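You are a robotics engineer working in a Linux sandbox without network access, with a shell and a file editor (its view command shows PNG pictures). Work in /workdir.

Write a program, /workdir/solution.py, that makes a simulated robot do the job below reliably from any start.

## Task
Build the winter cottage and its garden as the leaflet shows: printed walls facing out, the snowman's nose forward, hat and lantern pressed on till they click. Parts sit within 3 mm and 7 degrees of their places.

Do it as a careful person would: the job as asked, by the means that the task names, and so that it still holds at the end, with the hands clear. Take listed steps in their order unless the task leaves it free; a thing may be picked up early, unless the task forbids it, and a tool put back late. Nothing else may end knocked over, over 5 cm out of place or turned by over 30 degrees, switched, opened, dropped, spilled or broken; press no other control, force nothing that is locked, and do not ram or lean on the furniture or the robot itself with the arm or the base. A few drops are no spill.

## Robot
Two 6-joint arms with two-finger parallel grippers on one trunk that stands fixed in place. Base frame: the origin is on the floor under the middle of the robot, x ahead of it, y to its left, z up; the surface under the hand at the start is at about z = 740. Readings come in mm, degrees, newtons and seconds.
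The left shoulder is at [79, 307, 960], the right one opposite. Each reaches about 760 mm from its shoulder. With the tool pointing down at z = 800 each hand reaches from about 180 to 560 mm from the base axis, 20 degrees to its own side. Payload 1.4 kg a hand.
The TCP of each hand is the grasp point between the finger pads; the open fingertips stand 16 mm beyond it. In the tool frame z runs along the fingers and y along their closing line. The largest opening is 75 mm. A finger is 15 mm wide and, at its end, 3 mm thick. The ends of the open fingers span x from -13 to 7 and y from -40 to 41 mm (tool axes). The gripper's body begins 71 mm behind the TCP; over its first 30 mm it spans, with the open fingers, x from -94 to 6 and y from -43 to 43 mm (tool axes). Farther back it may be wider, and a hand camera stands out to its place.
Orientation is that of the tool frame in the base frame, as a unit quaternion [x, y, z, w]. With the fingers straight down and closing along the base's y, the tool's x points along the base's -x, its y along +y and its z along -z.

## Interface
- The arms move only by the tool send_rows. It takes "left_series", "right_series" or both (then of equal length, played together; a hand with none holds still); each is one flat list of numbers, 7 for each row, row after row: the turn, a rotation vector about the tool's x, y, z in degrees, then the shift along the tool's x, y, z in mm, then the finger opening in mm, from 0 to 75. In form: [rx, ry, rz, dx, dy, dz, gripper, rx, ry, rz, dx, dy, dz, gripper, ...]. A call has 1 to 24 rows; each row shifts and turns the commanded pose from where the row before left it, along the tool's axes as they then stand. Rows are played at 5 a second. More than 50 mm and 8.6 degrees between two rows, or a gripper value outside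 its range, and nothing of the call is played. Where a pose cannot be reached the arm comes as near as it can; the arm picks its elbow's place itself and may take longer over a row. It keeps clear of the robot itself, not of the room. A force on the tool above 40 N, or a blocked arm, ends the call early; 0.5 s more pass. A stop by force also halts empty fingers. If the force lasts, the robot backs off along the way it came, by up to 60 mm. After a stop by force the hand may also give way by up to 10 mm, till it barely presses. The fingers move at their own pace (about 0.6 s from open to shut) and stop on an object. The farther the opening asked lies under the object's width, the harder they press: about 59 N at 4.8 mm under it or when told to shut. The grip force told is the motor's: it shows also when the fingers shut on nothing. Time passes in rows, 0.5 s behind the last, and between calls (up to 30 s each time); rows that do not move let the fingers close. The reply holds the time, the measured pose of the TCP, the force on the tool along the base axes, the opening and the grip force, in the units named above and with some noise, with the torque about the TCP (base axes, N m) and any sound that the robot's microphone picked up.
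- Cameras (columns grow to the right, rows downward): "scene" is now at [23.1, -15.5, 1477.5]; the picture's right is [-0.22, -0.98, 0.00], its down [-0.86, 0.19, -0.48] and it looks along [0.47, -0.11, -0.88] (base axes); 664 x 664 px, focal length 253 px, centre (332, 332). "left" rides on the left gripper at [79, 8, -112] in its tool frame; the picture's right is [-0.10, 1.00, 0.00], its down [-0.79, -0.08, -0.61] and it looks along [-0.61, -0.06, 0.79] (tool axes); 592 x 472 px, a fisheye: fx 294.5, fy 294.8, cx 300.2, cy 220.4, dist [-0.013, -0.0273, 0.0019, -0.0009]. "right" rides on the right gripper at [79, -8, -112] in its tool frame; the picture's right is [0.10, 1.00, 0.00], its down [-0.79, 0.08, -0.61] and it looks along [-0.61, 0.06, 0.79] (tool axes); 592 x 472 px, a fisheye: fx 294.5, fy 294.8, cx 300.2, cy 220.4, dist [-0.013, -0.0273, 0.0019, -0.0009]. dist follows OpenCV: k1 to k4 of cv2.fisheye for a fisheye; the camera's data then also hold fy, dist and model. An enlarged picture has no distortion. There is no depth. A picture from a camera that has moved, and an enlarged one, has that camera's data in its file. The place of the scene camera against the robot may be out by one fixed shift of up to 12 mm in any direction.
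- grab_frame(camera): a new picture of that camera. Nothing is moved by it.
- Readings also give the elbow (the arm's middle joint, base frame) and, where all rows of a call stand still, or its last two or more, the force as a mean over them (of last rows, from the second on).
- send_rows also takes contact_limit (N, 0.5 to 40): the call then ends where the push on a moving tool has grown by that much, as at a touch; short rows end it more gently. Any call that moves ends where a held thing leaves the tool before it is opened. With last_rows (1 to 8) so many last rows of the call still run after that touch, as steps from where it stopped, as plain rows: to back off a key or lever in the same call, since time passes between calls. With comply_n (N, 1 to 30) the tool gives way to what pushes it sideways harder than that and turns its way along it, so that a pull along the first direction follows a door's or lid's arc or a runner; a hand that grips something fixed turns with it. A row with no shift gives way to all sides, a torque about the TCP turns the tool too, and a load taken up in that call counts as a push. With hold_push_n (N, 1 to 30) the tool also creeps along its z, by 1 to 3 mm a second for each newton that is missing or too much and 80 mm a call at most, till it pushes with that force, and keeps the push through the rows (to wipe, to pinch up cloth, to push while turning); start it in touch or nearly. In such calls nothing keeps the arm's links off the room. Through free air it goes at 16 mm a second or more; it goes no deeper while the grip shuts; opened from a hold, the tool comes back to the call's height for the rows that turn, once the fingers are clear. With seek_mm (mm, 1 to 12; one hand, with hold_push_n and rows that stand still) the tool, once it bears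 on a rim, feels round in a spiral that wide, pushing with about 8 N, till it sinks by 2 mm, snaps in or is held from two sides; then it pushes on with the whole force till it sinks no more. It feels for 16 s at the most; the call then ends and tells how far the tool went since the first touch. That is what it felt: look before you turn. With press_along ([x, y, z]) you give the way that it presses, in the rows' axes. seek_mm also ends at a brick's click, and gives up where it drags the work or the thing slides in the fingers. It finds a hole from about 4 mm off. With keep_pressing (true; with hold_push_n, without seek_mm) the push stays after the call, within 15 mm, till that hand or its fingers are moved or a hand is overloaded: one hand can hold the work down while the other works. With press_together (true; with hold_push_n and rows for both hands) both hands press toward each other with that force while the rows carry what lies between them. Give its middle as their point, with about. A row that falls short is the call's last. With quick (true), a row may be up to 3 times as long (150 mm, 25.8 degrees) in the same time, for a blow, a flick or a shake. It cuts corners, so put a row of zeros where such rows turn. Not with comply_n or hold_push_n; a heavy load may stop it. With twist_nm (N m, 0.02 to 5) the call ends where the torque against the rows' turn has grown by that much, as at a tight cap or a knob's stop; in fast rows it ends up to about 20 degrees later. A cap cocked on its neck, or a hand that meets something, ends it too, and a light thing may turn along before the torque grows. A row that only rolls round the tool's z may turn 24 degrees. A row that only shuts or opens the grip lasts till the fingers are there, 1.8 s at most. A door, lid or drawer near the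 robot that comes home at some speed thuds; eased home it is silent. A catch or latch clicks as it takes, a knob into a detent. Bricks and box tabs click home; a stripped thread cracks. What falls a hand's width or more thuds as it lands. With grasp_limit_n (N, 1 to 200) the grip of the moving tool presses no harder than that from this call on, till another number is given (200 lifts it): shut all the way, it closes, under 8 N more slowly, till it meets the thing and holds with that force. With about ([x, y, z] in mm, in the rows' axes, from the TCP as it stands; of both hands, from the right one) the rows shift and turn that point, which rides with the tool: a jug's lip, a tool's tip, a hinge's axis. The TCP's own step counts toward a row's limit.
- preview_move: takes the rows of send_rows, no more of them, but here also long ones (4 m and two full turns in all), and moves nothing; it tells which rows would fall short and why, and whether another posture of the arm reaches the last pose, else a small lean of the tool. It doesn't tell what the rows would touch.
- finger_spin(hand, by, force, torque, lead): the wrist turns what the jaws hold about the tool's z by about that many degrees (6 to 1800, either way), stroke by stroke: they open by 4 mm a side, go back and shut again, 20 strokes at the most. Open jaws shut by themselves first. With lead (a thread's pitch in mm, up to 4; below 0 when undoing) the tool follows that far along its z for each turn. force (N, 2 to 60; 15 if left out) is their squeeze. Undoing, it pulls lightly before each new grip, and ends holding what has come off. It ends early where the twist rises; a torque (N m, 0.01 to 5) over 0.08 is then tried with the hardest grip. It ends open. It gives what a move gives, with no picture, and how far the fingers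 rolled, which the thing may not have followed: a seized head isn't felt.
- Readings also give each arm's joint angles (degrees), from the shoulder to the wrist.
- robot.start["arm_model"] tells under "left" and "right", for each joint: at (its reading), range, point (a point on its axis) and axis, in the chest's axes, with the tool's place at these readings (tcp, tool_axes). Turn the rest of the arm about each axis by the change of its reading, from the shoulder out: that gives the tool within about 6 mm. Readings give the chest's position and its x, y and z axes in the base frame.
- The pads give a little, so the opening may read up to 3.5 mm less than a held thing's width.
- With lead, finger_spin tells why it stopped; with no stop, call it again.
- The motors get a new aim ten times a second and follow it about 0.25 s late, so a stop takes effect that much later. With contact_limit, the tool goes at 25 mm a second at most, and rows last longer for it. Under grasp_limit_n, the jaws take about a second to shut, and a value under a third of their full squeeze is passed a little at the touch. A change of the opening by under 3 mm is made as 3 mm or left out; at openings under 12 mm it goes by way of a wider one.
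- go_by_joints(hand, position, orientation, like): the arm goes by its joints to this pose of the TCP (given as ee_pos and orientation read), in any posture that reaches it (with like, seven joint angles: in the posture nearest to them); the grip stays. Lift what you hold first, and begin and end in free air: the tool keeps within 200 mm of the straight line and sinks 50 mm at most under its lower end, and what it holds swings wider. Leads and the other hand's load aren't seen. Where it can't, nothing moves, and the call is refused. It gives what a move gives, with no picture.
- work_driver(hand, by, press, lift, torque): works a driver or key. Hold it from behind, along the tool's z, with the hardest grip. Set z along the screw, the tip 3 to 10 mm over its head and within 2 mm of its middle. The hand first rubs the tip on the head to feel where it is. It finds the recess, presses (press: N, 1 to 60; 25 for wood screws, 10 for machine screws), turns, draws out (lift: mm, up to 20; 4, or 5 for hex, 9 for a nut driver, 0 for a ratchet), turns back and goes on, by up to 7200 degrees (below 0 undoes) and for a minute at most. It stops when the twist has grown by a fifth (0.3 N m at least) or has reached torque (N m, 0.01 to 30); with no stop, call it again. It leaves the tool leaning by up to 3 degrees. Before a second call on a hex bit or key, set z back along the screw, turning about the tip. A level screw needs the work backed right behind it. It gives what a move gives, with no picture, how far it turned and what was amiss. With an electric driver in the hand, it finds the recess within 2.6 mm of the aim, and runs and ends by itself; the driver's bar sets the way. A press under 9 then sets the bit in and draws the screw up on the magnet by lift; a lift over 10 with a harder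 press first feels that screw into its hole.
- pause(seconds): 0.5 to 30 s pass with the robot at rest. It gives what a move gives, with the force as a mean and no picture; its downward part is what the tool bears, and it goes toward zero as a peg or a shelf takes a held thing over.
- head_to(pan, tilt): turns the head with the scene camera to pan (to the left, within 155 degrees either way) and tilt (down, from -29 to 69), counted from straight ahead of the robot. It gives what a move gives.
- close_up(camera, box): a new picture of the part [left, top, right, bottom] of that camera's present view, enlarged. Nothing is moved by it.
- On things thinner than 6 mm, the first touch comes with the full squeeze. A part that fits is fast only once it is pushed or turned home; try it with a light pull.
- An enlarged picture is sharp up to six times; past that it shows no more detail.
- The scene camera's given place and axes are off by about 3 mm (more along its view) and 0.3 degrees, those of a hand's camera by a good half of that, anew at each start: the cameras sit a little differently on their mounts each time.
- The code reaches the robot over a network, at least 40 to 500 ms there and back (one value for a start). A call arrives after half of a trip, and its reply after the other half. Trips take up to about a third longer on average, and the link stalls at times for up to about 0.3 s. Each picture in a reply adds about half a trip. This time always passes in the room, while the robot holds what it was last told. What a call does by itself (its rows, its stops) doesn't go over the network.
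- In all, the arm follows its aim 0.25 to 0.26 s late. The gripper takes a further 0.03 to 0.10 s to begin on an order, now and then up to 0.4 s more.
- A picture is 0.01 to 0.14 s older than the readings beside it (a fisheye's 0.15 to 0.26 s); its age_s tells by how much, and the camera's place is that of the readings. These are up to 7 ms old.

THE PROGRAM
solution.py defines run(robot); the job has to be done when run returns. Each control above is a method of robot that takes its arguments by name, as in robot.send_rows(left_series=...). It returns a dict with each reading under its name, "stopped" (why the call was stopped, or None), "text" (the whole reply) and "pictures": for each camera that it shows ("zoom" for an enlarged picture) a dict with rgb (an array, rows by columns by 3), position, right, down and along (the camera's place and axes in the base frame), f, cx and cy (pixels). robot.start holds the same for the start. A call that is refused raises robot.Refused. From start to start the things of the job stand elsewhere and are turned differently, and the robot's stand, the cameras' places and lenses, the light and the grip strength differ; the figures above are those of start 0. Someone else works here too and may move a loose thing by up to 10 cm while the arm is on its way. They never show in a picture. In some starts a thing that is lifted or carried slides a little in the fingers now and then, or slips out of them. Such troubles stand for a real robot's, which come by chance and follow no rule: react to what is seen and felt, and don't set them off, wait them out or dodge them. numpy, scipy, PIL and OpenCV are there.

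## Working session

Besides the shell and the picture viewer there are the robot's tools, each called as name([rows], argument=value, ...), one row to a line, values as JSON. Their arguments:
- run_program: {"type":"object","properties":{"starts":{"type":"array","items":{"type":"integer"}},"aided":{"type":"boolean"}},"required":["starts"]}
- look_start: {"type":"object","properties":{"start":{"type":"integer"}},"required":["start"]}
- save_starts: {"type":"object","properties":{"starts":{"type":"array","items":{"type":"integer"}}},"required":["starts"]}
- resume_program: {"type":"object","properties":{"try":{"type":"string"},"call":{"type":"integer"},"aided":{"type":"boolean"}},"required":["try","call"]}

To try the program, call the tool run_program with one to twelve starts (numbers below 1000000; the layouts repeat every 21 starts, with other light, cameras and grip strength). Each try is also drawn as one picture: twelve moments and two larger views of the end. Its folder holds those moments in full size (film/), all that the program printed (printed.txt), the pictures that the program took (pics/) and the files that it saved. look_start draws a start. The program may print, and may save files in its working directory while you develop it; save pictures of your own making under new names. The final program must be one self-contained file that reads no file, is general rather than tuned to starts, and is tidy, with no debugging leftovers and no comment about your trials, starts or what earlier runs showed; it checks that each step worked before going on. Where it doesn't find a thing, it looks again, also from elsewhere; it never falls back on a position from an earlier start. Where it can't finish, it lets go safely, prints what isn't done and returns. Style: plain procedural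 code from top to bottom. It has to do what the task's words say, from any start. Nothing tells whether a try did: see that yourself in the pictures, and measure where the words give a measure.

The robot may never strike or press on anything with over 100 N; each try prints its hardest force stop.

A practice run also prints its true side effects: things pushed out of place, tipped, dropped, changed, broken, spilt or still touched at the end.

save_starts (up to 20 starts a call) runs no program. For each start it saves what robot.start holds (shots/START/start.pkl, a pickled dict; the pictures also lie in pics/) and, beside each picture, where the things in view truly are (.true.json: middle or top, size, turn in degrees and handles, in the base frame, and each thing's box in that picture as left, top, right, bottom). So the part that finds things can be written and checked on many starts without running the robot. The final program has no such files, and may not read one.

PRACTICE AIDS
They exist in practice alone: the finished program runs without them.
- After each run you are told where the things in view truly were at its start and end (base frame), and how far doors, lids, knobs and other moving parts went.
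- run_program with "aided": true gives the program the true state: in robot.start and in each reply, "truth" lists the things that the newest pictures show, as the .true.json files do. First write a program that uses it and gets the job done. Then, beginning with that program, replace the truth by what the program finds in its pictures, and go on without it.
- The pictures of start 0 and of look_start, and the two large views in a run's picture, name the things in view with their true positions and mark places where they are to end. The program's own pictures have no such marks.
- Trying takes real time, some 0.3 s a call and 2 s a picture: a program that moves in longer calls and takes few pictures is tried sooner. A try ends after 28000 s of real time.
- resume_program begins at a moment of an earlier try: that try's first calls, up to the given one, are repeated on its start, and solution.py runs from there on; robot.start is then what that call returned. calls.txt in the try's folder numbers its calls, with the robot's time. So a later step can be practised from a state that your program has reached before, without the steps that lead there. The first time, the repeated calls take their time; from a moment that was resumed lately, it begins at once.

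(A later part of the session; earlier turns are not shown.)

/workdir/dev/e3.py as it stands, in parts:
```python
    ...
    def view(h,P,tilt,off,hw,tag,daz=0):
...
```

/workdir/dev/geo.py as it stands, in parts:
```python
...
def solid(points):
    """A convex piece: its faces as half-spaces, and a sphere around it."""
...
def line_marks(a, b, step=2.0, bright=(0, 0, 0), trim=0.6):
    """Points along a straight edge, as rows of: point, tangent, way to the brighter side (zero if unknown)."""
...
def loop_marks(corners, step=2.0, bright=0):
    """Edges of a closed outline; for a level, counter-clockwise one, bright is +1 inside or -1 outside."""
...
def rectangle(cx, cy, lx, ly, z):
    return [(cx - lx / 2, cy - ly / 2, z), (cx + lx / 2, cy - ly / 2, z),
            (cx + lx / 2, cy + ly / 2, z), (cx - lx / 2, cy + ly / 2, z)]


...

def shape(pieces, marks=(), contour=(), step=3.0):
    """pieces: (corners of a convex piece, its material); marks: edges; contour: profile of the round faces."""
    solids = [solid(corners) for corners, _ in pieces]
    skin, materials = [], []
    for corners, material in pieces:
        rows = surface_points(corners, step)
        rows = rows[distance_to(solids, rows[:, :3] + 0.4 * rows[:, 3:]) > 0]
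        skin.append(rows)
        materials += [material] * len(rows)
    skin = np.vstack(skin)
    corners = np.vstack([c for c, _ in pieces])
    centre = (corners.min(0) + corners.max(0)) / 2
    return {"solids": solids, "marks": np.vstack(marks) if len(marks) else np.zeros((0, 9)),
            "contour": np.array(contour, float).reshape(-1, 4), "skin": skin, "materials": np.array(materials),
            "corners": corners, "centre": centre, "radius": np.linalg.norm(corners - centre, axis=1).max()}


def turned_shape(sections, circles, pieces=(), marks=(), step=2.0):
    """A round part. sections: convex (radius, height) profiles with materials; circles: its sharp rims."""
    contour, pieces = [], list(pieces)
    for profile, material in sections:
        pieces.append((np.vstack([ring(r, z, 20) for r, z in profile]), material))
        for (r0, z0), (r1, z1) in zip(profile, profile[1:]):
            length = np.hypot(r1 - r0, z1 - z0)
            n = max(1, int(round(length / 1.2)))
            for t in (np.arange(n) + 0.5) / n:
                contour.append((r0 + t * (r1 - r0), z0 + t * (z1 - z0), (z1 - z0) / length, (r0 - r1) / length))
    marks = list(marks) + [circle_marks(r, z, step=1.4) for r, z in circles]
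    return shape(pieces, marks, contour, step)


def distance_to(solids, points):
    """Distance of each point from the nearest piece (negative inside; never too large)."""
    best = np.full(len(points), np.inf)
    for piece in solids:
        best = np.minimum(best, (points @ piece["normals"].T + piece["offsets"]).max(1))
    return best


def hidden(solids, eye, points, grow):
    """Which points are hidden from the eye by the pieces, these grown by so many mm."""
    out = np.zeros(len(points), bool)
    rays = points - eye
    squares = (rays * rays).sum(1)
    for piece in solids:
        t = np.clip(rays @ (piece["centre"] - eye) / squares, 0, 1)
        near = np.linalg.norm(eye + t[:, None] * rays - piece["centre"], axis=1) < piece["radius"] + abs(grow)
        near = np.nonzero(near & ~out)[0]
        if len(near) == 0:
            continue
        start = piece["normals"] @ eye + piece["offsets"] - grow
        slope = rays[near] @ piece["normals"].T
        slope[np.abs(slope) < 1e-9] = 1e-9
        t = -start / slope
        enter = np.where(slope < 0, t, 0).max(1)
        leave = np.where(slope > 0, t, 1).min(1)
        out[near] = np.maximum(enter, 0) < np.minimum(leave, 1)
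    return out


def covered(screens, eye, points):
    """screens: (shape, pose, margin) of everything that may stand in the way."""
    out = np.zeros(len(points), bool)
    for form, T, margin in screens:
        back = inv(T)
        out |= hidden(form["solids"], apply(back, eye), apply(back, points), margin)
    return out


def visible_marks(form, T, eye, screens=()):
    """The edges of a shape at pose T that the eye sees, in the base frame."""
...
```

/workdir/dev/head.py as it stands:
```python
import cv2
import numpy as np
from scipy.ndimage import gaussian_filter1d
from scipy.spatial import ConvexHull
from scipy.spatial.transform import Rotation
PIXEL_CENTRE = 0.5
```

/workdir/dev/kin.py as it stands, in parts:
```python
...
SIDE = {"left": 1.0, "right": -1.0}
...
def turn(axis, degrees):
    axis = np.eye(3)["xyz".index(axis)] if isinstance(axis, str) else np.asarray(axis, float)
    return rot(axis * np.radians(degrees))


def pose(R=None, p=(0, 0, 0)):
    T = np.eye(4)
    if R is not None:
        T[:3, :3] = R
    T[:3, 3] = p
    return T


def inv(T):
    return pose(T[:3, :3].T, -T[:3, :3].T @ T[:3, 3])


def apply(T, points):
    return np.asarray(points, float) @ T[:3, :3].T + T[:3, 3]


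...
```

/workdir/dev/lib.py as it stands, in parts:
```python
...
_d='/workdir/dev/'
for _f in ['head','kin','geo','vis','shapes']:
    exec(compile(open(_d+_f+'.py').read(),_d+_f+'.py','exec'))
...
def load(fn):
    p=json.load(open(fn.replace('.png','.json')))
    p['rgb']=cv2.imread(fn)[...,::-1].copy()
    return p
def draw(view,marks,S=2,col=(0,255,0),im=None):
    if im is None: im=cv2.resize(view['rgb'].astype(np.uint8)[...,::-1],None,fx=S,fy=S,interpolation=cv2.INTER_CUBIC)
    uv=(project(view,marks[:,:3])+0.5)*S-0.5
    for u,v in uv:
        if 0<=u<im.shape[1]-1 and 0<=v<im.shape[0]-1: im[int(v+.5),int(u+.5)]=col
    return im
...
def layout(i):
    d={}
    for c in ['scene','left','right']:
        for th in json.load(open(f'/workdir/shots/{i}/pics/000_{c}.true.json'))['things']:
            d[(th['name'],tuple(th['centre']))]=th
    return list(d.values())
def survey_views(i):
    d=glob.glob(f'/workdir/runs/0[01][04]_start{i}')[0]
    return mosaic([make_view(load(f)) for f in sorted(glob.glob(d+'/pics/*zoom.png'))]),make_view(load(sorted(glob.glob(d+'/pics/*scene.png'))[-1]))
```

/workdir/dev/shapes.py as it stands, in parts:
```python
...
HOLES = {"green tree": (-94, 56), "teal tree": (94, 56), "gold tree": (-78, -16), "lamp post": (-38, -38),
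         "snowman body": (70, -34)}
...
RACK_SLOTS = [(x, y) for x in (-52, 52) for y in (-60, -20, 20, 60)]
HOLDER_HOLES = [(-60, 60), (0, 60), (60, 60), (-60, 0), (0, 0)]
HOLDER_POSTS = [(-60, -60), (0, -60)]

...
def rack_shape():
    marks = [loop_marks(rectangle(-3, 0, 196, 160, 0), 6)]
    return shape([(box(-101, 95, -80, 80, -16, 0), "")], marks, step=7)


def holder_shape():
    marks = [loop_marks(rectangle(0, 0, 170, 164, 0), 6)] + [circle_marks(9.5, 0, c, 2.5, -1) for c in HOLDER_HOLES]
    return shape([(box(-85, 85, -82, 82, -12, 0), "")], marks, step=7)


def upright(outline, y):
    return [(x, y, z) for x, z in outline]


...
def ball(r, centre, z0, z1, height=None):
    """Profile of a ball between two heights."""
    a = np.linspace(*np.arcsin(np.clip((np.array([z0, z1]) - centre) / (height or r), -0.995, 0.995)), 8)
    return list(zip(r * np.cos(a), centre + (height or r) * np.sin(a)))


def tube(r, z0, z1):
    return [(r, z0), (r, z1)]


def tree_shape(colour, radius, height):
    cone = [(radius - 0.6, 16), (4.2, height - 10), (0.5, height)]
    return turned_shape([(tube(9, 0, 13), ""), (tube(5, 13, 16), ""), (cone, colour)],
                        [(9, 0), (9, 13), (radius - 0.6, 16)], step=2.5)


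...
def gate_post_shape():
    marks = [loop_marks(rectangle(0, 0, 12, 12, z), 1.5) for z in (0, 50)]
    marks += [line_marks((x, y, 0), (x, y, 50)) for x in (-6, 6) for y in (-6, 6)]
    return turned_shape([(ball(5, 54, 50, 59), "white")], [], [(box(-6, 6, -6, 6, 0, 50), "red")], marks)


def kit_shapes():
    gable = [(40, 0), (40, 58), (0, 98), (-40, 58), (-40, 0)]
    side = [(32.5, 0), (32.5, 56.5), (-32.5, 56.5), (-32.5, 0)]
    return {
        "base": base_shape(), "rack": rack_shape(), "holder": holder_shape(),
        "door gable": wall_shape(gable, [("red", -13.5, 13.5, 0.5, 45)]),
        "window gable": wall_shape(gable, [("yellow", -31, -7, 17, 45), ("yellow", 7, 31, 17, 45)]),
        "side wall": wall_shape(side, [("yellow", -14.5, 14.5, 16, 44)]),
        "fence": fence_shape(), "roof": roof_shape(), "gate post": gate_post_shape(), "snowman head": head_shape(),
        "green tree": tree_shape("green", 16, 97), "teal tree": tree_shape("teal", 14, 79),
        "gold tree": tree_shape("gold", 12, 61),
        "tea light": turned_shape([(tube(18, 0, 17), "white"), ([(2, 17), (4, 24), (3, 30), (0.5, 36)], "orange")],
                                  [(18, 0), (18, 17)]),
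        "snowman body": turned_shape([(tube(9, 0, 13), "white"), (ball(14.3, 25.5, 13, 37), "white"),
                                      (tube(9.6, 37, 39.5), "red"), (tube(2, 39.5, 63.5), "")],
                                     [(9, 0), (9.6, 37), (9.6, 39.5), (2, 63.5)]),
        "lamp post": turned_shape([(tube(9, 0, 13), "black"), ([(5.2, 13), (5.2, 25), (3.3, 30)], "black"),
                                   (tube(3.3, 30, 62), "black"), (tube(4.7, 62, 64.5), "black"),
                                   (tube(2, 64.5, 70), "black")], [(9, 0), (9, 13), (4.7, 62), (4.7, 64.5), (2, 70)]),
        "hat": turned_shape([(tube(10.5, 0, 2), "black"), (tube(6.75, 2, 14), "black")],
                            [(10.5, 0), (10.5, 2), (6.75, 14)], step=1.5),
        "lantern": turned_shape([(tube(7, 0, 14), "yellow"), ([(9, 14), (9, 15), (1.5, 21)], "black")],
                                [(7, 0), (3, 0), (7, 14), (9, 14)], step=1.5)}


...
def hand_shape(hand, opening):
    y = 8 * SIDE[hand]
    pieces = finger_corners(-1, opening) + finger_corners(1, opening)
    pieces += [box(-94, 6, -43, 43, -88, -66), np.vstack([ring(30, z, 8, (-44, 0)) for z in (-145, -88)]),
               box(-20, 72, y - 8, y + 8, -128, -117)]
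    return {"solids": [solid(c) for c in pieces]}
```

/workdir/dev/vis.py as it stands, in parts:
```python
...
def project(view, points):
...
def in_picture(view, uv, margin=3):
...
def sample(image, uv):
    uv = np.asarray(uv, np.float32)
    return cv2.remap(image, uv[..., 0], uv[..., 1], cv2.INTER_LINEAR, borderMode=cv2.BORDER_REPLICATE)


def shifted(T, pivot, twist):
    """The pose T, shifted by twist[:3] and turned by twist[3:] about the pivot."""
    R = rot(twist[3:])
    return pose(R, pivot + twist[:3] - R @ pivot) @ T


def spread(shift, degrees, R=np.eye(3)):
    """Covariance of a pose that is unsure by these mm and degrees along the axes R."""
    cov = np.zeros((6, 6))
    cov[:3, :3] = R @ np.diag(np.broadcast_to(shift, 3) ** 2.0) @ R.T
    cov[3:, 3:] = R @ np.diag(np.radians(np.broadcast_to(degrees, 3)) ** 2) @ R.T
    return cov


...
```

View /workdir/pics/a.png

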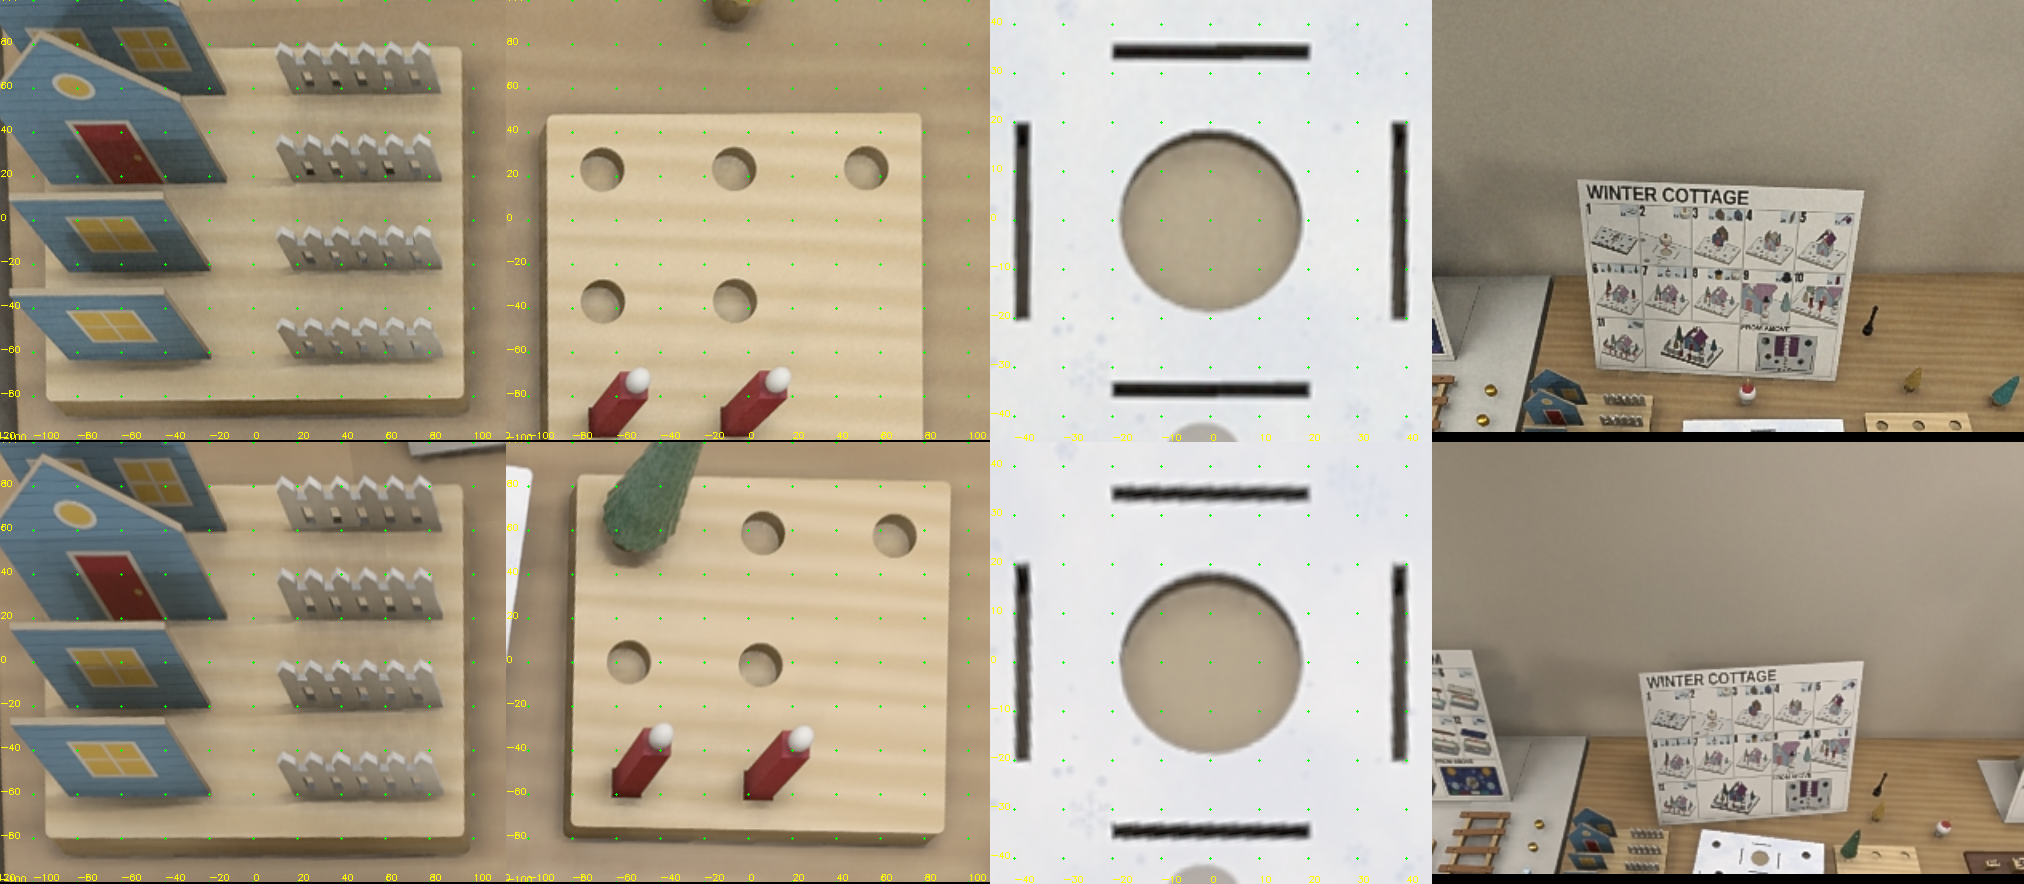

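```bash
cd /workdir; python3 - <<'EOF'
s=open('/workdir/dev/shapes.py').read()
s=s.replace("rectangle(-3, 0, 196, 160, 0)","rectangle(0, 0, 190, 160, 0)").replace("box(-101, 95, -80, 80, -16, 0)","box(-95, 95, -80, 80, -16, 0)")
s=s.replace("rectangle(0, 0, 170, 164, 0)","rectangle(0, 0, 170, 160, 0)").replace("box(-85, 85, -82, 82, -12, 0)","box(-85, 85, -80, 80, -12, 0)")
s=s.replace("[(-60, 60), (0, 60), (60, 60), (-60, 0), (0, 0)]","[(-60, 55), (0, 55), (60, 55), (-60, -5), (0, -5)]").replace("[(-60, -60), (0, -60)]","[(-60, -59), (0, -59)]")
s=s.replace("""    cone = [(radius - 0.6, 16), (4.2, height - 10), (0.5, height)]
    return turned_shape([(tube(9, 0, 13), ""), (tube(5, 13, 16), ""), (cone, colour)],
                        [(9, 0), (9, 13), (radius - 0.6, 16)], step=2.5)""","""    cone = [(radius - 1.2, 17), (radius - 0.2, 22), (5.4, height - 11), (0.5, height)]
    return turned_shape([(tube(9, 0, 13), ""), (tube(5, 13, 17), ""), (cone, colour)],
                        [(9, 0), (9, 13), (radius - 1.2, 17)], step=2.5)""")
s=s.replace("""    marks = [loop_marks(rectangle(0, 0, 12, 12, z), 1.5) for z in (0, 50)]
    marks += [line_marks((x, y, 0), (x, y, 50)) for x in (-6, 6) for y in (-6, 6)]
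    return turned_shape([(ball(5, 54, 50, 59), "white")], [], [(box(-6, 6, -6, 6, 0, 50), "red")], marks)""","""    marks = [loop_marks(rectangle(0, 0, 12, 12, z), 1.5) for z in (0, 44)]
    marks += [line_marks((x, y, 0), (x, y, 44)) for x in (-6, 6) for y in (-6, 6)]
    return turned_shape([(ball(4.5, 48, 44, 52.5), "white")], [], [(box(-6, 6, -6, 6, 0, 44), "red")], marks)""")
s=s.replace('''(tube(10.5, 0, 2), "black"), (tube(6.75, 2, 14), "black")],
                            [(10.5, 0), (10.5, 2), (6.75, 14)]''','''(tube(10.5, 0, 1.6), "black"), ([(6.6, 1.6), (7, 13.5)], "black")],
                            [(10.5, 0), (10.5, 1.6), (7, 13.5)]''')
s=s.replace('''[(tube(7, 0, 14), "yellow"), ([(9, 14), (9, 15), (1.5, 21)], "black")],
                                [(7, 0), (3, 0), (7, 14), (9, 14)]''','''[(tube(7, 0, 9), "yellow"), ([(7, 9), (7.8, 14)], "yellow"),
                                 ([(8.8, 14), (8.8, 15), (1.5, 21)], "black")], [(7, 0), (3, 0), (7.8, 14), (8.8, 14)]''')
open('/workdir/dev/shapes.py','w').write(s)
EOF
cat > /tmp/s3.py <<'EOF'
import sys,time;sys.path.insert(0,'/workdir/dev')
from lib import *
from scipy.optimize import least_squares
F=kit_shapes();D=pickle.load(open('/tmp/D.pkl','rb'))
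for i,cs in ((4,[(1578,180),(1864,191),(1597,367),(1834,380)]),(8,[(1639,674-442),(1863,661-442),(1659,826-442),(1848,811-442)])):
    v,w=survey_views(i);w['T']=D[i]@w['T'];uv=(np.array(cs,float)-(1432,0))/1.6+(150,60)
    def res(p):
        T=pose(turn('z',p[2])@turn('x',-p[3]),(p[0],p[1],740))
        return (project(w,apply(T,[(-p[4]/2,0,p[5]),(p[4]/2,0,p[5]),(-p[4]/2,0,0),(p[4]/2,0,0)]))-uv).ravel()
    r=least_squares(res,[600,0,-90,20,420,300]);print(r.x,np.abs(r.fun).max())
names={'cottage roof':('roof',740),'battery tea light':('tea light',740),'green paper tree':('green tree',0),'teal paper tree':('teal tree',0),'gold paper tree':('gold tree',0),'snowman body':('snowman body',0),'snowman head':('snowman head',740),'door gable':('door gable',756),'side wall':('side wall',756),'picket fence':('fence',756),'snowy garden base':('base',758)}
S={}
for i in range(20):
    v,w=survey_views(i);v['T']=D[i]@v['T'];eye=v['T'][:3,3]
    g=np.array([(x,y,740) for x in range(260,700,10) for y in range(-450,250,10)]);px=sample(v['rgb'],project(v,g)[None])[0]
    px=px[(px[:,0]>px[:,2]*1.35)&(px[:,1]>px[:,2]*1.15)];ref=np.median(px,0)
    def feat(c):
        l=np.log(c+10)-np.log(ref+10);return np.stack([l[:,0]-l[:,1],l[:,2]-l[:,1],l.mean(1)],1)
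    S.setdefault('table',[]).append(feat(px))
    items=[]
    for t in layout(i):
        if t['name'] in names and t['tilt']<5:
            k,z=names[t['name']];items.append((k,pose(turn('z',t['yaw']),t['centre'][:2]+[z or t['foot_top_z'][0]])))
    if i==1:
        P=pickle.load(open('/tmp/poses.pkl','rb'));items+=[(k,P[k][1]) for k in('lantern','lamp post','hat','gate post')]
    scr=[(F[k],T,-0.3) for k,T in items]
    for k,T in items:
        f=F[k];P=apply(T,f['skin'][:,:3]);N=f['skin'][:,3:]@T[:3,:3].T;d=eye-P;d/=np.linalg.norm(d,axis=1)[:,None]
        ok=((N*d).sum(1)>0.4)&(f['materials']!='')&(P[:,0]>200)&(P[:,2]>741);ok[ok]=~covered(scr,eye,P[ok])
        c=feat(sample(v['rgb'],project(v,P)[None])[0])
        for m in set(f['materials'][ok]): S.setdefault(m+' '+k,[]).append(c[ok&(f['materials']==m)])
    print(ref.round(0),end='')
print()
for k in sorted(S):
    a=np.vstack(S[k]);md=np.array([np.median(x,0) for x in S[k]])
    print('%-20s'%k,np.median(a,0),'iqr',(np.percentile(a,84,axis=0)-np.percentile(a,16,axis=0))/2,'between',md.std(0))
EOF
python3 /tmp/s3.py
```

```text
[565.44  18.75 -93.97  29.41 420.41 300.17] 0.18329897178404053
[602.23 -70.2  -84.28  31.86 425.64 301.17] 0.08484182025316045
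[144. 111.  77.][150. 125.  93.][154. 124.  91.][159. 126.  90.][143. 118.  85.][142. 120.  87.][154. 121.  85.][151. 123.  92.][144. 119.  88.][147. 120.  86.][134. 106.  73.][135. 109.  77.][137. 107.  77.][151. 122.  89.][154. 126.  93.][144. 118.  84.][150. 126.  92.][161. 138. 102.][135. 110.  78.][161. 139. 102.]
black hat            [-0.11  0.22 -1.24] iqr [0.04 0.07 0.46] between [0. 0. 0.]
black lamp post      [-0.07  0.14 -1.34] iqr [0.06 0.09 0.31] between [0. 0. 0.]
black lantern        [-0.04  0.09  0.03] iqr [0.02 0.04 0.49] between [0. 0. 0.]
blue door gable      [-0.41  0.4  -0.42] iqr [0.07 0.07 0.23] between [0.01 0.02 0.08]
blue side wall       [-0.39  0.38 -0.49] iqr [0.09 0.09 0.27] between [0.03 0.04 0.12]
gold gold tree       [ 0.04 -0.33 -0.29] iqr [0.02 0.05 0.14] between [0.01 0.02 0.17]
green green tree     [-0.37 -0.03 -0.72] iqr [0.05 0.05 0.19] between [0.03 0.03 0.16]
hole base            [-0.06  0.12 -0.57] iqr [0.02 0.02 0.14] between [0.01 0.01 0.03]
orange snowman head  [ 0.06 -0.01 -0.09] iqr [0.12 0.1  0.11] between [0.07 0.09 0.08]
orange tea light     [ 0.15 -0.36 -0.28] iqr [0.05 0.2  0.13] between [0.02 0.08 0.11]
purple roof          [ 0.35  0.71 -0.53] iqr [0.03 0.03 0.11] between [0.01 0.01 0.05]
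red door gable       [ 0.7   0.1  -1.31] iqr [0.13 0.09 0.17] between [0.03 0.02 0.04]
red gate post        [-0.03  0.03  0.15] iqr [0.26 0.03 0.55] between [0. 0. 0.]
red snowman body     [ 0.72  0.32 -0.36] iqr [0.1  0.05 0.09] between [0.01 0.01 0.05]
snow base            [-0.18  0.29  0.62] iqr [0.01 0.01 0.03] between [0.01 0.01 0.02]
table                [-0.01  0.01 -0.  ] iqr [0.03 0.04 0.13] between [0. 0. 0.]
teal teal tree       [-0.62  0.24 -0.47] iqr [0.07 0.03 0.18] between [0.04 0.02 0.15]
white fence          [-0.07  0.11 -0.27] iqr [0.03 0.05 0.25] between [0.01 0.02 0.09]
white gate post      [ 0.6   0.05 -0.64] iqr [0.48 0.1  0.68] between [0. 0. 0.]
white roof           [-0.16  0.29  0.4 ] iqr [0.01 0.01 0.09] between [0.01 0.01 0.07]
white snowman body   [-0.1   0.2   0.09] iqr [0.05 0.06 0.4 ] between [0.01 0.02 0.07]
white snowman head   [-0.14  0.22  0.17] iqr [0.06 0.07 0.45] between [0.01 0.02 0.15]
white tea light      [-0.15  0.23  0.49] iqr [0.01 0.02 0.14] between [0.01 0.01 0.05]
yellow lantern       [ 0.03 -0.43 -0.03] iqr [0.05 0.32 0.42] between [0. 0. 0.]
yellow side wall     [ 0.08 -0.53 -0.45] iqr [0.04 0.19 0.3 ] between [0.01 0.04 0.22]
```

```bash
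cd /workdir/dev; python3 - <<'EOF'
s=open('shapes.py').read()
s=s.replace('''def upright(outline, y):''','''def leaflet_shape():
    lean = pose(turn("x", -30))
    corners = apply(lean, [(-210, 0, 0), (210, 0, 0), (210, 0, 297), (-210, 0, 297)])
    form = shape([(np.vstack([corners, corners * (1, 0, 0) + (0, 190, 0)]), "")], [loop_marks(corners, 8)], step=14)
    form["materials"] = np.where(form["skin"][:, 4] < -0.7, "paper", "")
    return form


def upright(outline, y):''')
s=s.replace('''"holder": holder_shape(),''','''"holder": holder_shape(), "leaflet": leaflet_shape(),''')
open('shapes.py','w').write(s)
s=open('geo.py').read()
s=s.replace('''def distance_to(''','''def joined(members):
    """One shape made of several (shape, pose)."""
    marks, skin, solids = [], [], []
    for form, T in members:
        R = T[:3, :3].T
        marks.append(np.hstack([apply(T, form["marks"][:, :3]), form["marks"][:, 3:6] @ R, form["marks"][:, 6:] @ R]))
        skin.append(np.hstack([apply(T, form["skin"][:, :3]), form["skin"][:, 3:] @ R]))
        solids += [solid(apply(T, piece["corners"])) for piece in form["solids"]]
    return whole(solids, marks, [], np.vstack(skin), np.hstack([form["materials"] for form, _ in members]))


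def distance_to(''',1)
a=s.index('    skin = np.vstack(skin)\n    corners');b=s.index('def turned_shape')
s=s[:a]+'''    return whole(solids, marks, contour, np.vstack(skin), materials)


'''+s[b:]
s=s.replace('''def shape(pieces''','''def whole(solids, marks, contour, skin, materials):
    corners = np.vstack([piece["corners"] for piece in solids])
    centre = (corners.min(0) + corners.max(0)) / 2
    return {"solids": solids, "marks": np.vstack([np.zeros((0, 9))] + list(marks)), "skin": skin,
            "contour": np.array(contour, float).reshape(-1, 4), "materials": np.array(materials, "U6"),
            "corners": corners, "centre": centre, "radius": np.linalg.norm(corners - centre, axis=1).max()}


def shape(pieces''')
s=s.replace('''        back = inv(T)
        out |= hidden(form["solids"], apply(back, eye), apply(back, points), margin)
''','''        middle = apply(T, form["centre"]) - eye
        t = np.clip(rays @ middle / squares, 0, 1)
        near = np.nonzero(~out & (np.linalg.norm(t[:, None] * rays - middle, axis=1) < form["radius"] + abs(margin)))[0]
        if len(near):
            back = inv(T)
            out[near] = hidden(form["solids"], apply(back, eye), apply(back, points[near]), margin)
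''').replace('''    out = np.zeros(len(points), bool)
    for form, T, margin in screens:''','''    out = np.zeros(len(points), bool)
    rays = points - eye
    squares = (rays * rays).sum(1)
    for form, T, margin in screens:''')
open('geo.py','w').write(s)
s=open('shapes.py').read()
s=s.replace('''    return {"solids": [solid(c) for c in pieces]}''','''    return whole([solid(corners) for corners in pieces], [], [], None, [])''')
open('shapes.py','w').write(s)
EOF
cat > find.py <<'EOF'


# ---------------------------------------------------------------- finding things by their colours

COLOURS = {  # log of red and of blue over green, and of brightness, against the table's wood; then their spreads
    "black": (-0.08, 0.16, -1.4, 0.13, 0.17, 0.45), "blue": (-0.4, 0.39, -0.45, 0.12, 0.11, 0.45),
    "gold": (0.04, -0.35, -0.29, 0.06, 0.11, 0.35), "green": (-0.38, -0.03, -0.72, 0.11, 0.11, 0.45),
    "hole": (-0.06, 0.12, -0.8, 0.12, 0.16, 0.5), "orange": (0.35, -0.45, -0.2, 0.2, 0.2, 0.45),
    "paper": (-0.12, 0.19, 0.3, 0.07, 0.08, 0.3), "purple": (0.35, 0.71, -0.53, 0.12, 0.15, 0.45),
    "red": (0.75, 0.2, -0.8, 0.22, 0.2, 0.6), "snow": (-0.18, 0.29, 0.62, 0.06, 0.07, 0.18),
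    "teal": (-0.64, 0.24, -0.47, 0.14, 0.1, 0.45), "white": (-0.12, 0.2, 0.15, 0.08, 0.09, 0.55),
    "yellow": (0.07, -0.62, -0.2, 0.09, 0.2, 0.55)}
AREA = (150, 780, -580, 440)


def grid(x0, x1, y0, y1, step, z=0.0):
    x, y = np.meshgrid(np.arange(x0, x1 + 0.01, step), np.arange(y0, y1 + 0.01, step), indexing="ij")
    return np.stack([x, y, np.full(x.shape, float(z))], -1)


def wood_colour(view):
    uv = project(view, grid(220, 700, -480, 260, 5, TABLE))
    rgb = sample(view["rgb"], uv)[in_picture(view, uv)]
    wood = (rgb[:, 0] > 1.25 * rgb[:, 2]) & (rgb[:, 1] > 1.1 * rgb[:, 2]) & (rgb[:, 0] > rgb[:, 1]) & (rgb[:, 1] > 40)
    return np.median(rgb[wood], 0) if wood.sum() > 10 else np.array([148.0, 120, 88])


def likeness(view, points, materials):
    """How much the picture looks like the material at each point (0 to 1); points has two leading axes."""
    if "wood" not in view:
        view["wood"] = wood_colour(view)
    uv = project(view, points)
    tone = np.log((sample(view["rgb"], uv) + 10) / (view["wood"] + 10))
    hue = np.stack([tone[..., 0] - tone[..., 1], tone[..., 2] - tone[..., 1], tone.mean(-1)], -1)
    colour = np.array([COLOURS[m] for m in materials])
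    return in_picture(view, uv) / (1 + (((hue - colour[:, :3]) / colour[:, 3:]) ** 2).sum(-1) ** 2 / 16)


def colour_match(view, form, T, screens=(), shifts=np.zeros((1, 3))):
    """For each shift of the pose: how far the shape shows its colours, and how far they end at its outline."""
    rng = np.random.default_rng(0)
    eye = view["T"][:3, 3]
    local = apply(inv(T), eye)
    way = local - form["skin"][:, :3]
    way /= np.linalg.norm(way, axis=1, keepdims=True)
    facing = (way * form["skin"][:, 3:]).sum(1)
    picked = np.nonzero((form["materials"] != "") & (facing > rng.uniform(0.1, 0.9, len(facing))))[0]
    picked = rng.permutation(picked)[:420]
    picked = picked[~hidden(form["solids"], local, form["skin"][picked, :3], -0.4)]
    inner, way, materials = form["skin"][picked, :3], way[picked], form["materials"][picked]
    aside = np.cross(way, rng.standard_normal(way.shape))
    rim = 2.5 + 0.06 * form["radius"]
    outer = inner + 2 * rim * aside / np.linalg.norm(aside, axis=1, keepdims=True)
    beside = ~hidden(form["solids"], local, outer - 300 * way, 0.5 * rim)
    inner, outer = apply(T, inner), apply(T, outer)
    seen = ~covered(screens, eye, inner) & in_picture(view, project(view, inner))
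    if seen.sum() < max(6, 0.3 * len(seen)):
        return np.zeros(len(shifts))
    beside = np.nonzero(beside & seen & ~covered(screens, eye, outer))[0][:70]
    score, total = 0, 0
    for material in np.unique(materials[seen]):
        own = np.nonzero(seen & (materials == material))[0]
        weight = np.sqrt(len(own))
        score = score + weight * likeness(view, inner[own[:60]] + shifts[:, None], [material]).mean(1)
        total += weight
    spill = likeness(view, outer[beside] + shifts[:, None], materials[beside]).mean(1) if len(beside) else 0.3
    return score / total * (1 - spill) * (0.6 + 0.4 * seen.mean())


def colour_spots(view, material, size, height, screens, count):
    """The places where a blob of this material and size shows best. height(points) is its level there."""
    step = max(2.0, size / 5)
    points = grid(*AREA, step)
    points[..., 2] = height(points)
    image = likeness(view, points, [material]).astype(np.float32)
    image = cv2.GaussianBlur(image, (0, 0), 0.3 * size / step) - 0.6 * cv2.GaussianBlur(image, (0, 0), size / step)
    peak = (image >= cv2.dilate(image, np.ones((2 * int(0.5 * size / step) + 1,) * 2))) & (image > 0.04)
    spots = points[peak][np.argsort(-image[peak])[:300]]
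    return spots[~covered(screens, view["T"][:3, 3], spots)][:count]


def match_near(view, form, poses, reach, screens):
    """The best of these poses, each shifted by up to reach mm: (score, pose)."""
    shifts = grid(-reach, reach, -reach, reach, reach / 3).reshape(-1, 3)
    found = []
    for T in poses:
        scores = colour_match(view, form, T, screens, shifts)
        found.append((scores.max(), pose(None, shifts[scores.argmax()]) @ T))
    return max(found, key=lambda entry: entry[0])


def onto_spot(view, form, material, T, spot):
    """The pose T, shifted level till its patches of this material lie in the line of sight to the spot."""
    rows = form["skin"][form["materials"] == material]
    ray = spot - view["T"][:3, 3]
    weights = np.maximum(-rows[:, 3:] @ T[:3, :3].T @ ray, 1e-3)
    middle = apply(T, np.average(rows[:, :3], 0, weights))
    return pose(None, spot + ray * (middle[2] - spot[2]) / ray[2] - middle) @ T


def fit_shape(views, form, T, cov, screens=(), search=True):
    return fit(views, lambda view, now: visible_marks(form, now, view["T"][:3, 3], screens), T,
               apply(T, form["centre"]), cov, search)


def heading(T):
    return np.degrees(np.arctan2(T[1, 0], T[0, 0]))


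def find_board(view, form, material, size, anchor, z, yaws):
    """Finds a board, with what stands in it, by a blob of a material that lies at the anchor."""
    found = [(0.0, None)]
    for spot in colour_spots(view, material, size, lambda _: z + anchor[2], (), 5):
        poses = [pose(turn("z", yaw), spot) @ pose(None, -np.array(anchor, float)) for yaw in yaws]
        score, T = match_near(view, form, poses, 0.5 * size, ())
        found.append(match_near(view, form, [T @ pose(turn("z", a)) for a in (-6, -3, 0, 3, 6)], 0.15 * size, ()))
    return max(found, key=lambda entry: entry[0])
EOF
cat > survey.py <<'EOF'


# ---------------------------------------------------------------- what stands where

BOARDS = {"base": 18, "rack": 16, "holder": 12}
HOLDER_DEPTH = 7
RESTS = {  # the telling colour, the size of its blob, and the ways a part may rest: its turn about x and about y
    "tea light": ("white", 36, [(0, 0), (0, 90), (0, 135)]),
    "roof": ("purple", 90, [(0, 0), (90, 0), (0, 135)]),
    "green tree": ("green", 34, [(0, 0), (0, 99)]), "teal tree": ("teal", 30, [(0, 0), (0, 99)]),
    "gold tree": ("gold", 24, [(0, 0), (0, 102)]),
    "snowman body": ("red", 14, [(0, 0), (0, 77)]), "lamp post": ("black", 18, [(0, 0), (0, 92)]),
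    "lantern": ("yellow", 14, [(0, 83), (0, 0)]),
    "snowman head": ("white", 22, [(0, 0), (0, 180), (0, 90), (-90, 0)]),
    "hat": ("black", 18, [(0, 0), (0, 180), (0, 106)]),
    "gate post": ("red", 20, [(0, 90), (0, 0)]), "fence": ("white", 40, [(90, 0), (-90, 0)]),
    "side wall": ("blue", 55, [(-90, 0)]), "door gable": ("blue", 70, [(-90, 0)]),
    "window gable": ("blue", 70, [(-90, 0)])}
ROUND = ("tea light", "green tree", "teal tree", "gold tree", "snowman body", "lamp post", "lantern", "hat")


def add_thing(cell, name, kind, T, on=None):
    cell["things"][name] = {"kind": kind, "form": cell["forms"][kind], "T": T, "on": on, "done": False}


def standing(cell, but=()):
    """The things whose place is known and that no hand holds."""
    return {name: thing for name, thing in cell["things"].items()
            if name not in but and thing["T"] is not None and thing["on"] not in SIDE}


def screens_of(cell, but=(), margin=1.0):
    return [(thing["form"], thing["T"], -0.2 if name in BOARDS else margin)
            for name, thing in standing(cell, but).items()]


def ground(cell, points):
    """The height of the table or board under each point."""
    z = np.full(np.shape(points)[:-1], TABLE)
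    for name, thing in standing(cell).items():
        if name in BOARDS:
            local = np.abs(apply(inv(thing["T"]), points)[..., :2])
            z = np.where((local < thing["form"]["corners"].max(0)[:2]).all(-1), thing["T"][2, 3], z)
    return z


def at_rest(form, R, z):
    return pose(R, (0, 0, z - (form["corners"] @ R[2]).min()))


def on_table(cell, point):
    """Whether a point lies on this table's working area, rather than the neighbour's or behind the leaflet."""
    things = cell["things"]
    if "leaflet" in things:
        x, y, _ = apply(inv(things["leaflet"]["T"]), point)
        if abs(x) < 215 and y > 0:
            return False
    return point[1] < things["rack"]["T"][1, 3] + 170


def find_part(cell, view, name, screens=(), rests=None):
    """Looks for a part all over a view: (score, pose, what it stands in)."""
    thing = cell["things"][name]
    form, (material, size, all_rests) = thing["form"], RESTS[thing["kind"]]
    screens = list(screens) + screens_of(cell, [name])
    turns = [turn("x", a) @ turn("y", b) for a, b in rests or all_rests]
    patch = form["skin"][form["materials"] == material, :3].mean(0)
    level = np.mean([apply(at_rest(form, R, 0), patch)[2] for R in turns])
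    found = [(0.0, None, None)]
    for spot in colour_spots(view, material, size, lambda points: ground(cell, points) + level, screens, 5):
        if not on_table(cell, spot):
            continue
        for rank, R in enumerate(turns):
            yaws = [0] if thing["kind"] in ROUND and abs(R[2, 2]) > 0.99 else range(0, 360, 20)
            start = at_rest(form, R, spot[2] - level)
            poses = [onto_spot(view, form, material, pose(turn("z", yaw)) @ start, spot) for yaw in yaws]
            score, T = match_near(view, form, poses, 0.3 * max(size, form["radius"]), screens)
            middle = apply(T, form["centre"])
            poses = [shifted(T, middle, np.radians([0, 0, 0, 0, 0, a])) for a in (0, -7, 7)[:len(yaws)]]
            score, T = match_near(view, form, poses, 0.1 * max(size, form["radius"]), screens)
            if abs(ground(cell, middle) + level - spot[2]) < 1:
                found.append((score * (0.9 if rank else 1), T, None))
    if thing["kind"] in HOLES:
        for x, y in HOLDER_HOLES:
            T = cell["things"]["holder"]["T"] @ pose(None, (x, y, -HOLDER_DEPTH))
            score, T = match_near(view, form, [T], 1.5, screens)
            found.append((1.15 * score, T, "holder"))
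    score, T, on = max(found, key=lambda entry: entry[0])
    if T is not None and on is None:
        lying = abs(T[2, 2]) < 0.99
        T = fit_shape([view], form, T, spread((2, 2, 0.3), (2, 2, 6) if lying else (0.2, 0.2, 6)), screens)["T"]
    return score, T, on


def find_base(cell, view):
    form = cell["forms"]["base"]
    score, T = find_board(view, form, "snow", 150, (0, 0, 0), TABLE + BOARDS["base"], range(0, 360, 10))
    if T is None:
        return None
    fits = [fit_shape([view], form, T @ pose(turn("z", a)), spread(8, (0.3, 0.3, 3))) for a in (0, 180)]
    best = fit_shape([view], form, max(fits, key=lambda f: f["share"])["T"], spread(8, (0.3, 0.3, 1)), search=False)
    return best["T"] if best["share"] > 0.5 else None


def find_rack(cell, view):
    """Finds the rack, and tells the walls in it apart by their prints."""
    forms = cell["forms"]
    kinds = ["side wall", "side wall", "door gable", "window gable"] + ["fence"] * 4
    slots = [pose(None, (x, y, 0)) for x, y in RACK_SLOTS]
    filled = joined([(forms["rack"], np.eye(4))] + [(forms[kind], T) for kind, T in zip(kinds, slots)])
    score, T = find_board(view, filled, "blue", 100, (-52, 10, 35), TABLE + BOARDS["rack"], range(-140, -39, 10))
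    if T is None:
        return
    T = fit_shape([view], filled, T, spread((5, 5, 0.3), (0.2, 0.2, 2)))["T"]
    add_thing(cell, "rack", "rack", T)
    for i, slot in enumerate(slots):
        if i < 4:
            screens = screens_of(cell)
            kinds[i] = max(WALLS, key=lambda kind: colour_match(view, forms[kind], T @ slot, screens)[0]
                           + 0.25 * (kind == kinds[i]))
        number = " %d" % kinds[:i + 1].count(kinds[i]) if kinds[i] in ("side wall", "fence") else ""
        add_thing(cell, kinds[i] + number, kinds[i], T @ slot, "rack")


WALLS = ("side wall", "door gable", "window gable")


def find_holder(cell, view):
    forms = cell["forms"]
    holes = [pose(None, (x, y, -HOLDER_DEPTH)) for x, y in HOLDER_POSTS]
    filled = joined([(forms["holder"], np.eye(4))] + [(forms["gate post"], T) for T in holes])
    anchor = HOLDER_POSTS[0] + (18,)
    score, T = find_board(view, filled, "red", 20, anchor, TABLE + BOARDS["holder"], range(-170, -9, 8))
    if T is not None:
        T = fit_shape([view], filled, T, spread((2, 2, 0.3), (0.2, 0.2, 2.5)))["T"]
        add_thing(cell, "holder", "holder", T)
        for i, hole in enumerate(holes):
            add_thing(cell, "gate post %d" % (i + 1), "gate post", T @ hole, "holder")


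def find_leaflet(cell, view):
    form = cell["forms"]["leaflet"]
    poses = [pose(turn("z", yaw), (x, y, TABLE)) for yaw in range(-110, -69, 10) for x in (550, 700)
             for y in (-150, 0, 150)]
    score, T = match_near(view, form, poses, 75, ())
    score, T = match_near(view, form, [T @ pose(turn("z", a)) for a in (-6, -3, 0, 3, 6)], 20, ())
    T = fit_shape([view], form, T, spread((12, 12, 0.5), (1, 1, 3)))["T"]
    add_thing(cell, "leaflet", "leaflet", T)
EOF
echo "TABLE = 740.0" >> head.py
sed -i "s/\['head','kin','geo','vis','shapes'\]/['head','kin','geo','vis','shapes','find','survey']/" lib.py
cat > /tmp/s4.py <<'EOF'
import sys,time;sys.path.insert(0,'/workdir/dev')
from lib import *
F=kit_shapes();cells={}
names={'cottage roof':'roof','battery tea light':'tea light','green paper tree':'green tree','teal paper tree':'teal tree','gold paper tree':'gold tree','snowman body':'snowman body','snowman head':'snowman head','door gable':'door gable'}
for i in (map(int,sys.argv[1:]) if len(sys.argv)>1 else range(20)):
    v,w=survey_views(i);cell={'forms':F,'things':{}};t=time.time();L=layout(i)
    T=find_base(cell,v);b=[t for t in L if 'base' in t['name']][0]
    TB=pose(turn('z',heading(T)),b['centre'][:2]+[758]);D=TB@inv(T);v['T']=D@v['T'];w['T']=D@w['T']
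    add_thing(cell,'base','base',TB);find_rack(cell,v);find_holder(cell,v);find_leaflet(cell,w)
    s='%d %.1fs b%.0f/%.0f'%(i,time.time()-t,heading(T),b['yaw'])
    for k in ['roof','green tree','teal tree','snowman body','tea light','gold tree','snowman head','lamp post','lantern','hat']:
        add_thing(cell,k,k,None);sc,T,on=find_part(cell,v,k);cell['things'][k].update(T=T if sc>0.25 else None,on=on)
        s+=' %s %.2f%s'%(k.split()[-1][:4] if 'snow' in k else k[:4],sc,'H' if on else 'L' if T is not None and T[2,2]<.9 else '')
    for t_ in L:
        if t_['name'] in names:
            th=cell['things'][names[t_['name']]]
            if th['T'] is None: s+=' MISS';continue
            e=np.linalg.norm(apply(th['T'],th['form']['centre'])[:2]-t_['centre'][:2]);ye=(heading(th['T'])-t_['yaw']+180)%360-180
            if th['kind']=='roof': ye=(ye+90)%180-90
            if e>3 or (th['kind'] not in ROUND and abs(ye)>5): s+=' ERR %s %.0fmm %.0fdeg'%(th['kind'],e,ye)
    print(s,'%.1fs'%(time.time()-t));cells[i]={k:(th['kind'],th['T'],th['on']) for k,th in cell['things'].items()}
    if len(sys.argv)>1:
        im=None
        for th in standing(cell).values(): im=draw(v,visible_marks(th['form'],th['T'],v['T'][:3,3]),1,im=im)
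        cv2.imwrite('/workdir/pics/a.png',im[:900])
if len(sys.argv)==1: pickle.dump(cells,open('/tmp/cells.pkl','wb'))
EOF
python3 /tmp/s4.py
```

```text
0 1.4s b-89/-89 roof 0.90 gree 0.89 teal 0.95 body 0.73 tea  0.66 gold 0.85 head 0.65 lamp 0.72 lant 0.70L hat 0.59L ERR snowman head 406mm -32deg 4.9s
1 1.4s b-87/-87 roof 0.93 gree 0.92 teal 0.97 body 0.71 tea  0.65 gold 0.85 head 0.62 lamp 0.75 lant 0.66L hat 0.68 ERR snowman head 276mm -48deg 4.4s
2 1.3s b-96/-95 roof 0.93 gree 0.85 teal 0.82 body 0.63 tea  0.63L gold 0.77 head 0.55 lamp 0.85H lant 0.75L hat 0.54L ERR tea light 529mm -71deg 3.9s
3 1.2s b-97/-97 roof 0.91 gree 0.91 teal 0.94 body 0.75 tea  0.65L gold 0.85 head 0.53 lamp 0.70 lant 0.73L hat 0.57L ERR tea light 341mm 137deg ERR snowman head 6mm -101deg 4.0s
4 1.3s b-90/-90 roof 0.89 gree 0.75 teal 0.96 body 0.69 tea  0.51L gold 0.85 head 0.52 lamp 0.74 lant 0.71L hat 0.52L ERR tea light 325mm -30deg ERR green tree 4mm 154deg ERR snowman head 419mm 88deg 4.6s
5 1.2s b-92/-92 roof 0.94 gree 0.92 teal 1.09H body 0.61L tea  0.67 gold 0.79 head 0.64 lamp 0.69 lant 0.73L hat 0.62L ERR snowman head 545mm -6deg 4.0s
6 1.4s b3/3 roof 0.92 gree 0.88 teal 0.95 body 0.66 tea  0.67L gold 0.87 head 0.60 lamp 0.73 lant 0.70L hat 0.63L ERR tea light 483mm 163deg ERR snowman head 8mm 138deg 4.7s
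7 1.3s b-93/-93 roof 0.84 gree 0.70 teal 0.94 body 0.70 tea  0.62L gold 0.86 head 0.62L lamp 0.70 lant 0.71L hat 0.56L ERR tea light 361mm -171deg ERR snowman head 489mm 165deg 5.2s
8 1.4s b-98/-98 roof 0.93 gree 1.04H teal 0.92 body 0.72 tea  0.46L gold 0.81 head 0.61 lamp 0.73 lant 0.67L hat 0.63 ERR tea light 5mm 15deg ERR green tree 3mm 0deg ERR snowman head 259mm 13deg 4.3s
9 1.3s b-89/-89 roof 0.91 gree 0.89 teal 0.86 body 0.74 tea  0.61 gold 0.81 head 0.62 lamp 0.72 lant 0.65L hat 0.66 ERR snowman head 230mm 128deg 5.3s
10 1.3s b-90/-90 roof 0.78L gree 0.82 teal 0.91 body 0.65 tea  0.62L gold 0.78 head 0.60 lamp 0.72 lant 0.74L hat 0.60L ERR roof 37mm -25deg ERR tea light 375mm -79deg ERR snowman head 616mm 75deg 5.1s
11 1.5s b-85/-85 roof 0.90 gree 0.92 teal 0.79 body 0.74 tea  0.65L gold 0.85 head 0.70 lamp 0.77 lant 0.70L hat 0.66 ERR tea light 419mm -129deg 5.5s
12 1.3s b-87/-87 roof 0.92 gree 0.92 teal 0.90 body 0.73 tea  0.35L gold 0.89 head 0.76 lamp 0.52 lant 0.75L hat 0.67 ERR tea light 313mm 52deg ERR snowman head 0mm 5deg 4.1s
13 1.3s b-90/-90 roof 0.94 gree 0.89 teal 0.96 body 0.68 tea  0.54L gold 0.75 head 0.70 lamp 0.78 lant 0.68L hat 0.63L ERR tea light 9mm -57deg ERR snowman head 623mm -59deg 5.2s
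14 1.4s b-90/-90 roof 0.95 gree 0.91 teal 0.79 body 0.67 tea  0.67L gold 0.79 head 0.62L lamp 0.69 lant 0.67L hat 0.65L ERR tea light 374mm -41deg ERR snowman head 421mm -101deg 5.7s
15 1.4s b-92/-92 roof 0.94 gree 0.91 teal 0.88 body 0.74 tea  0.68L gold 0.82 head 0.57L lamp 0.49 lant 0.71L hat 0.62 ERR tea light 501mm -23deg ERR snowman head 130mm -96deg 5.2s
16 1.5s b-91/-91 roof 0.92 gree 0.72 teal 1.09H body 0.61 tea  0.72L gold 0.80 head 0.67 lamp 0.79 lant 0.67L hat 0.64 ERR tea light 370mm -176deg 6.3s
17 1.5s b-94/-94 roof 0.94 gree 0.92 teal 0.96 body 0.61 tea  0.65 gold 0.83 head 0.62 lamp 0.77 lant 0.69L hat 0.65 ERR snowman head 263mm 82deg 5.2s
18 1.5s b-94/-94 roof 0.92 gree 0.81 teal 0.89 body 0.74 tea  0.37L gold 0.81 head 0.65 lamp 0.79 lant 0.70L hat 0.58 ERR tea light 146mm 35deg 5.2s
19 1.6s b-89/-89 roof 0.91 gree 0.67 teal 0.96 body 0.74 tea  0.65L gold 0.69 head 0.60 lamp 0.77 lant 0.73L hat 0.66L ERR tea light 762mm 178deg ERR snowman head 831mm -14deg 5.7s
```

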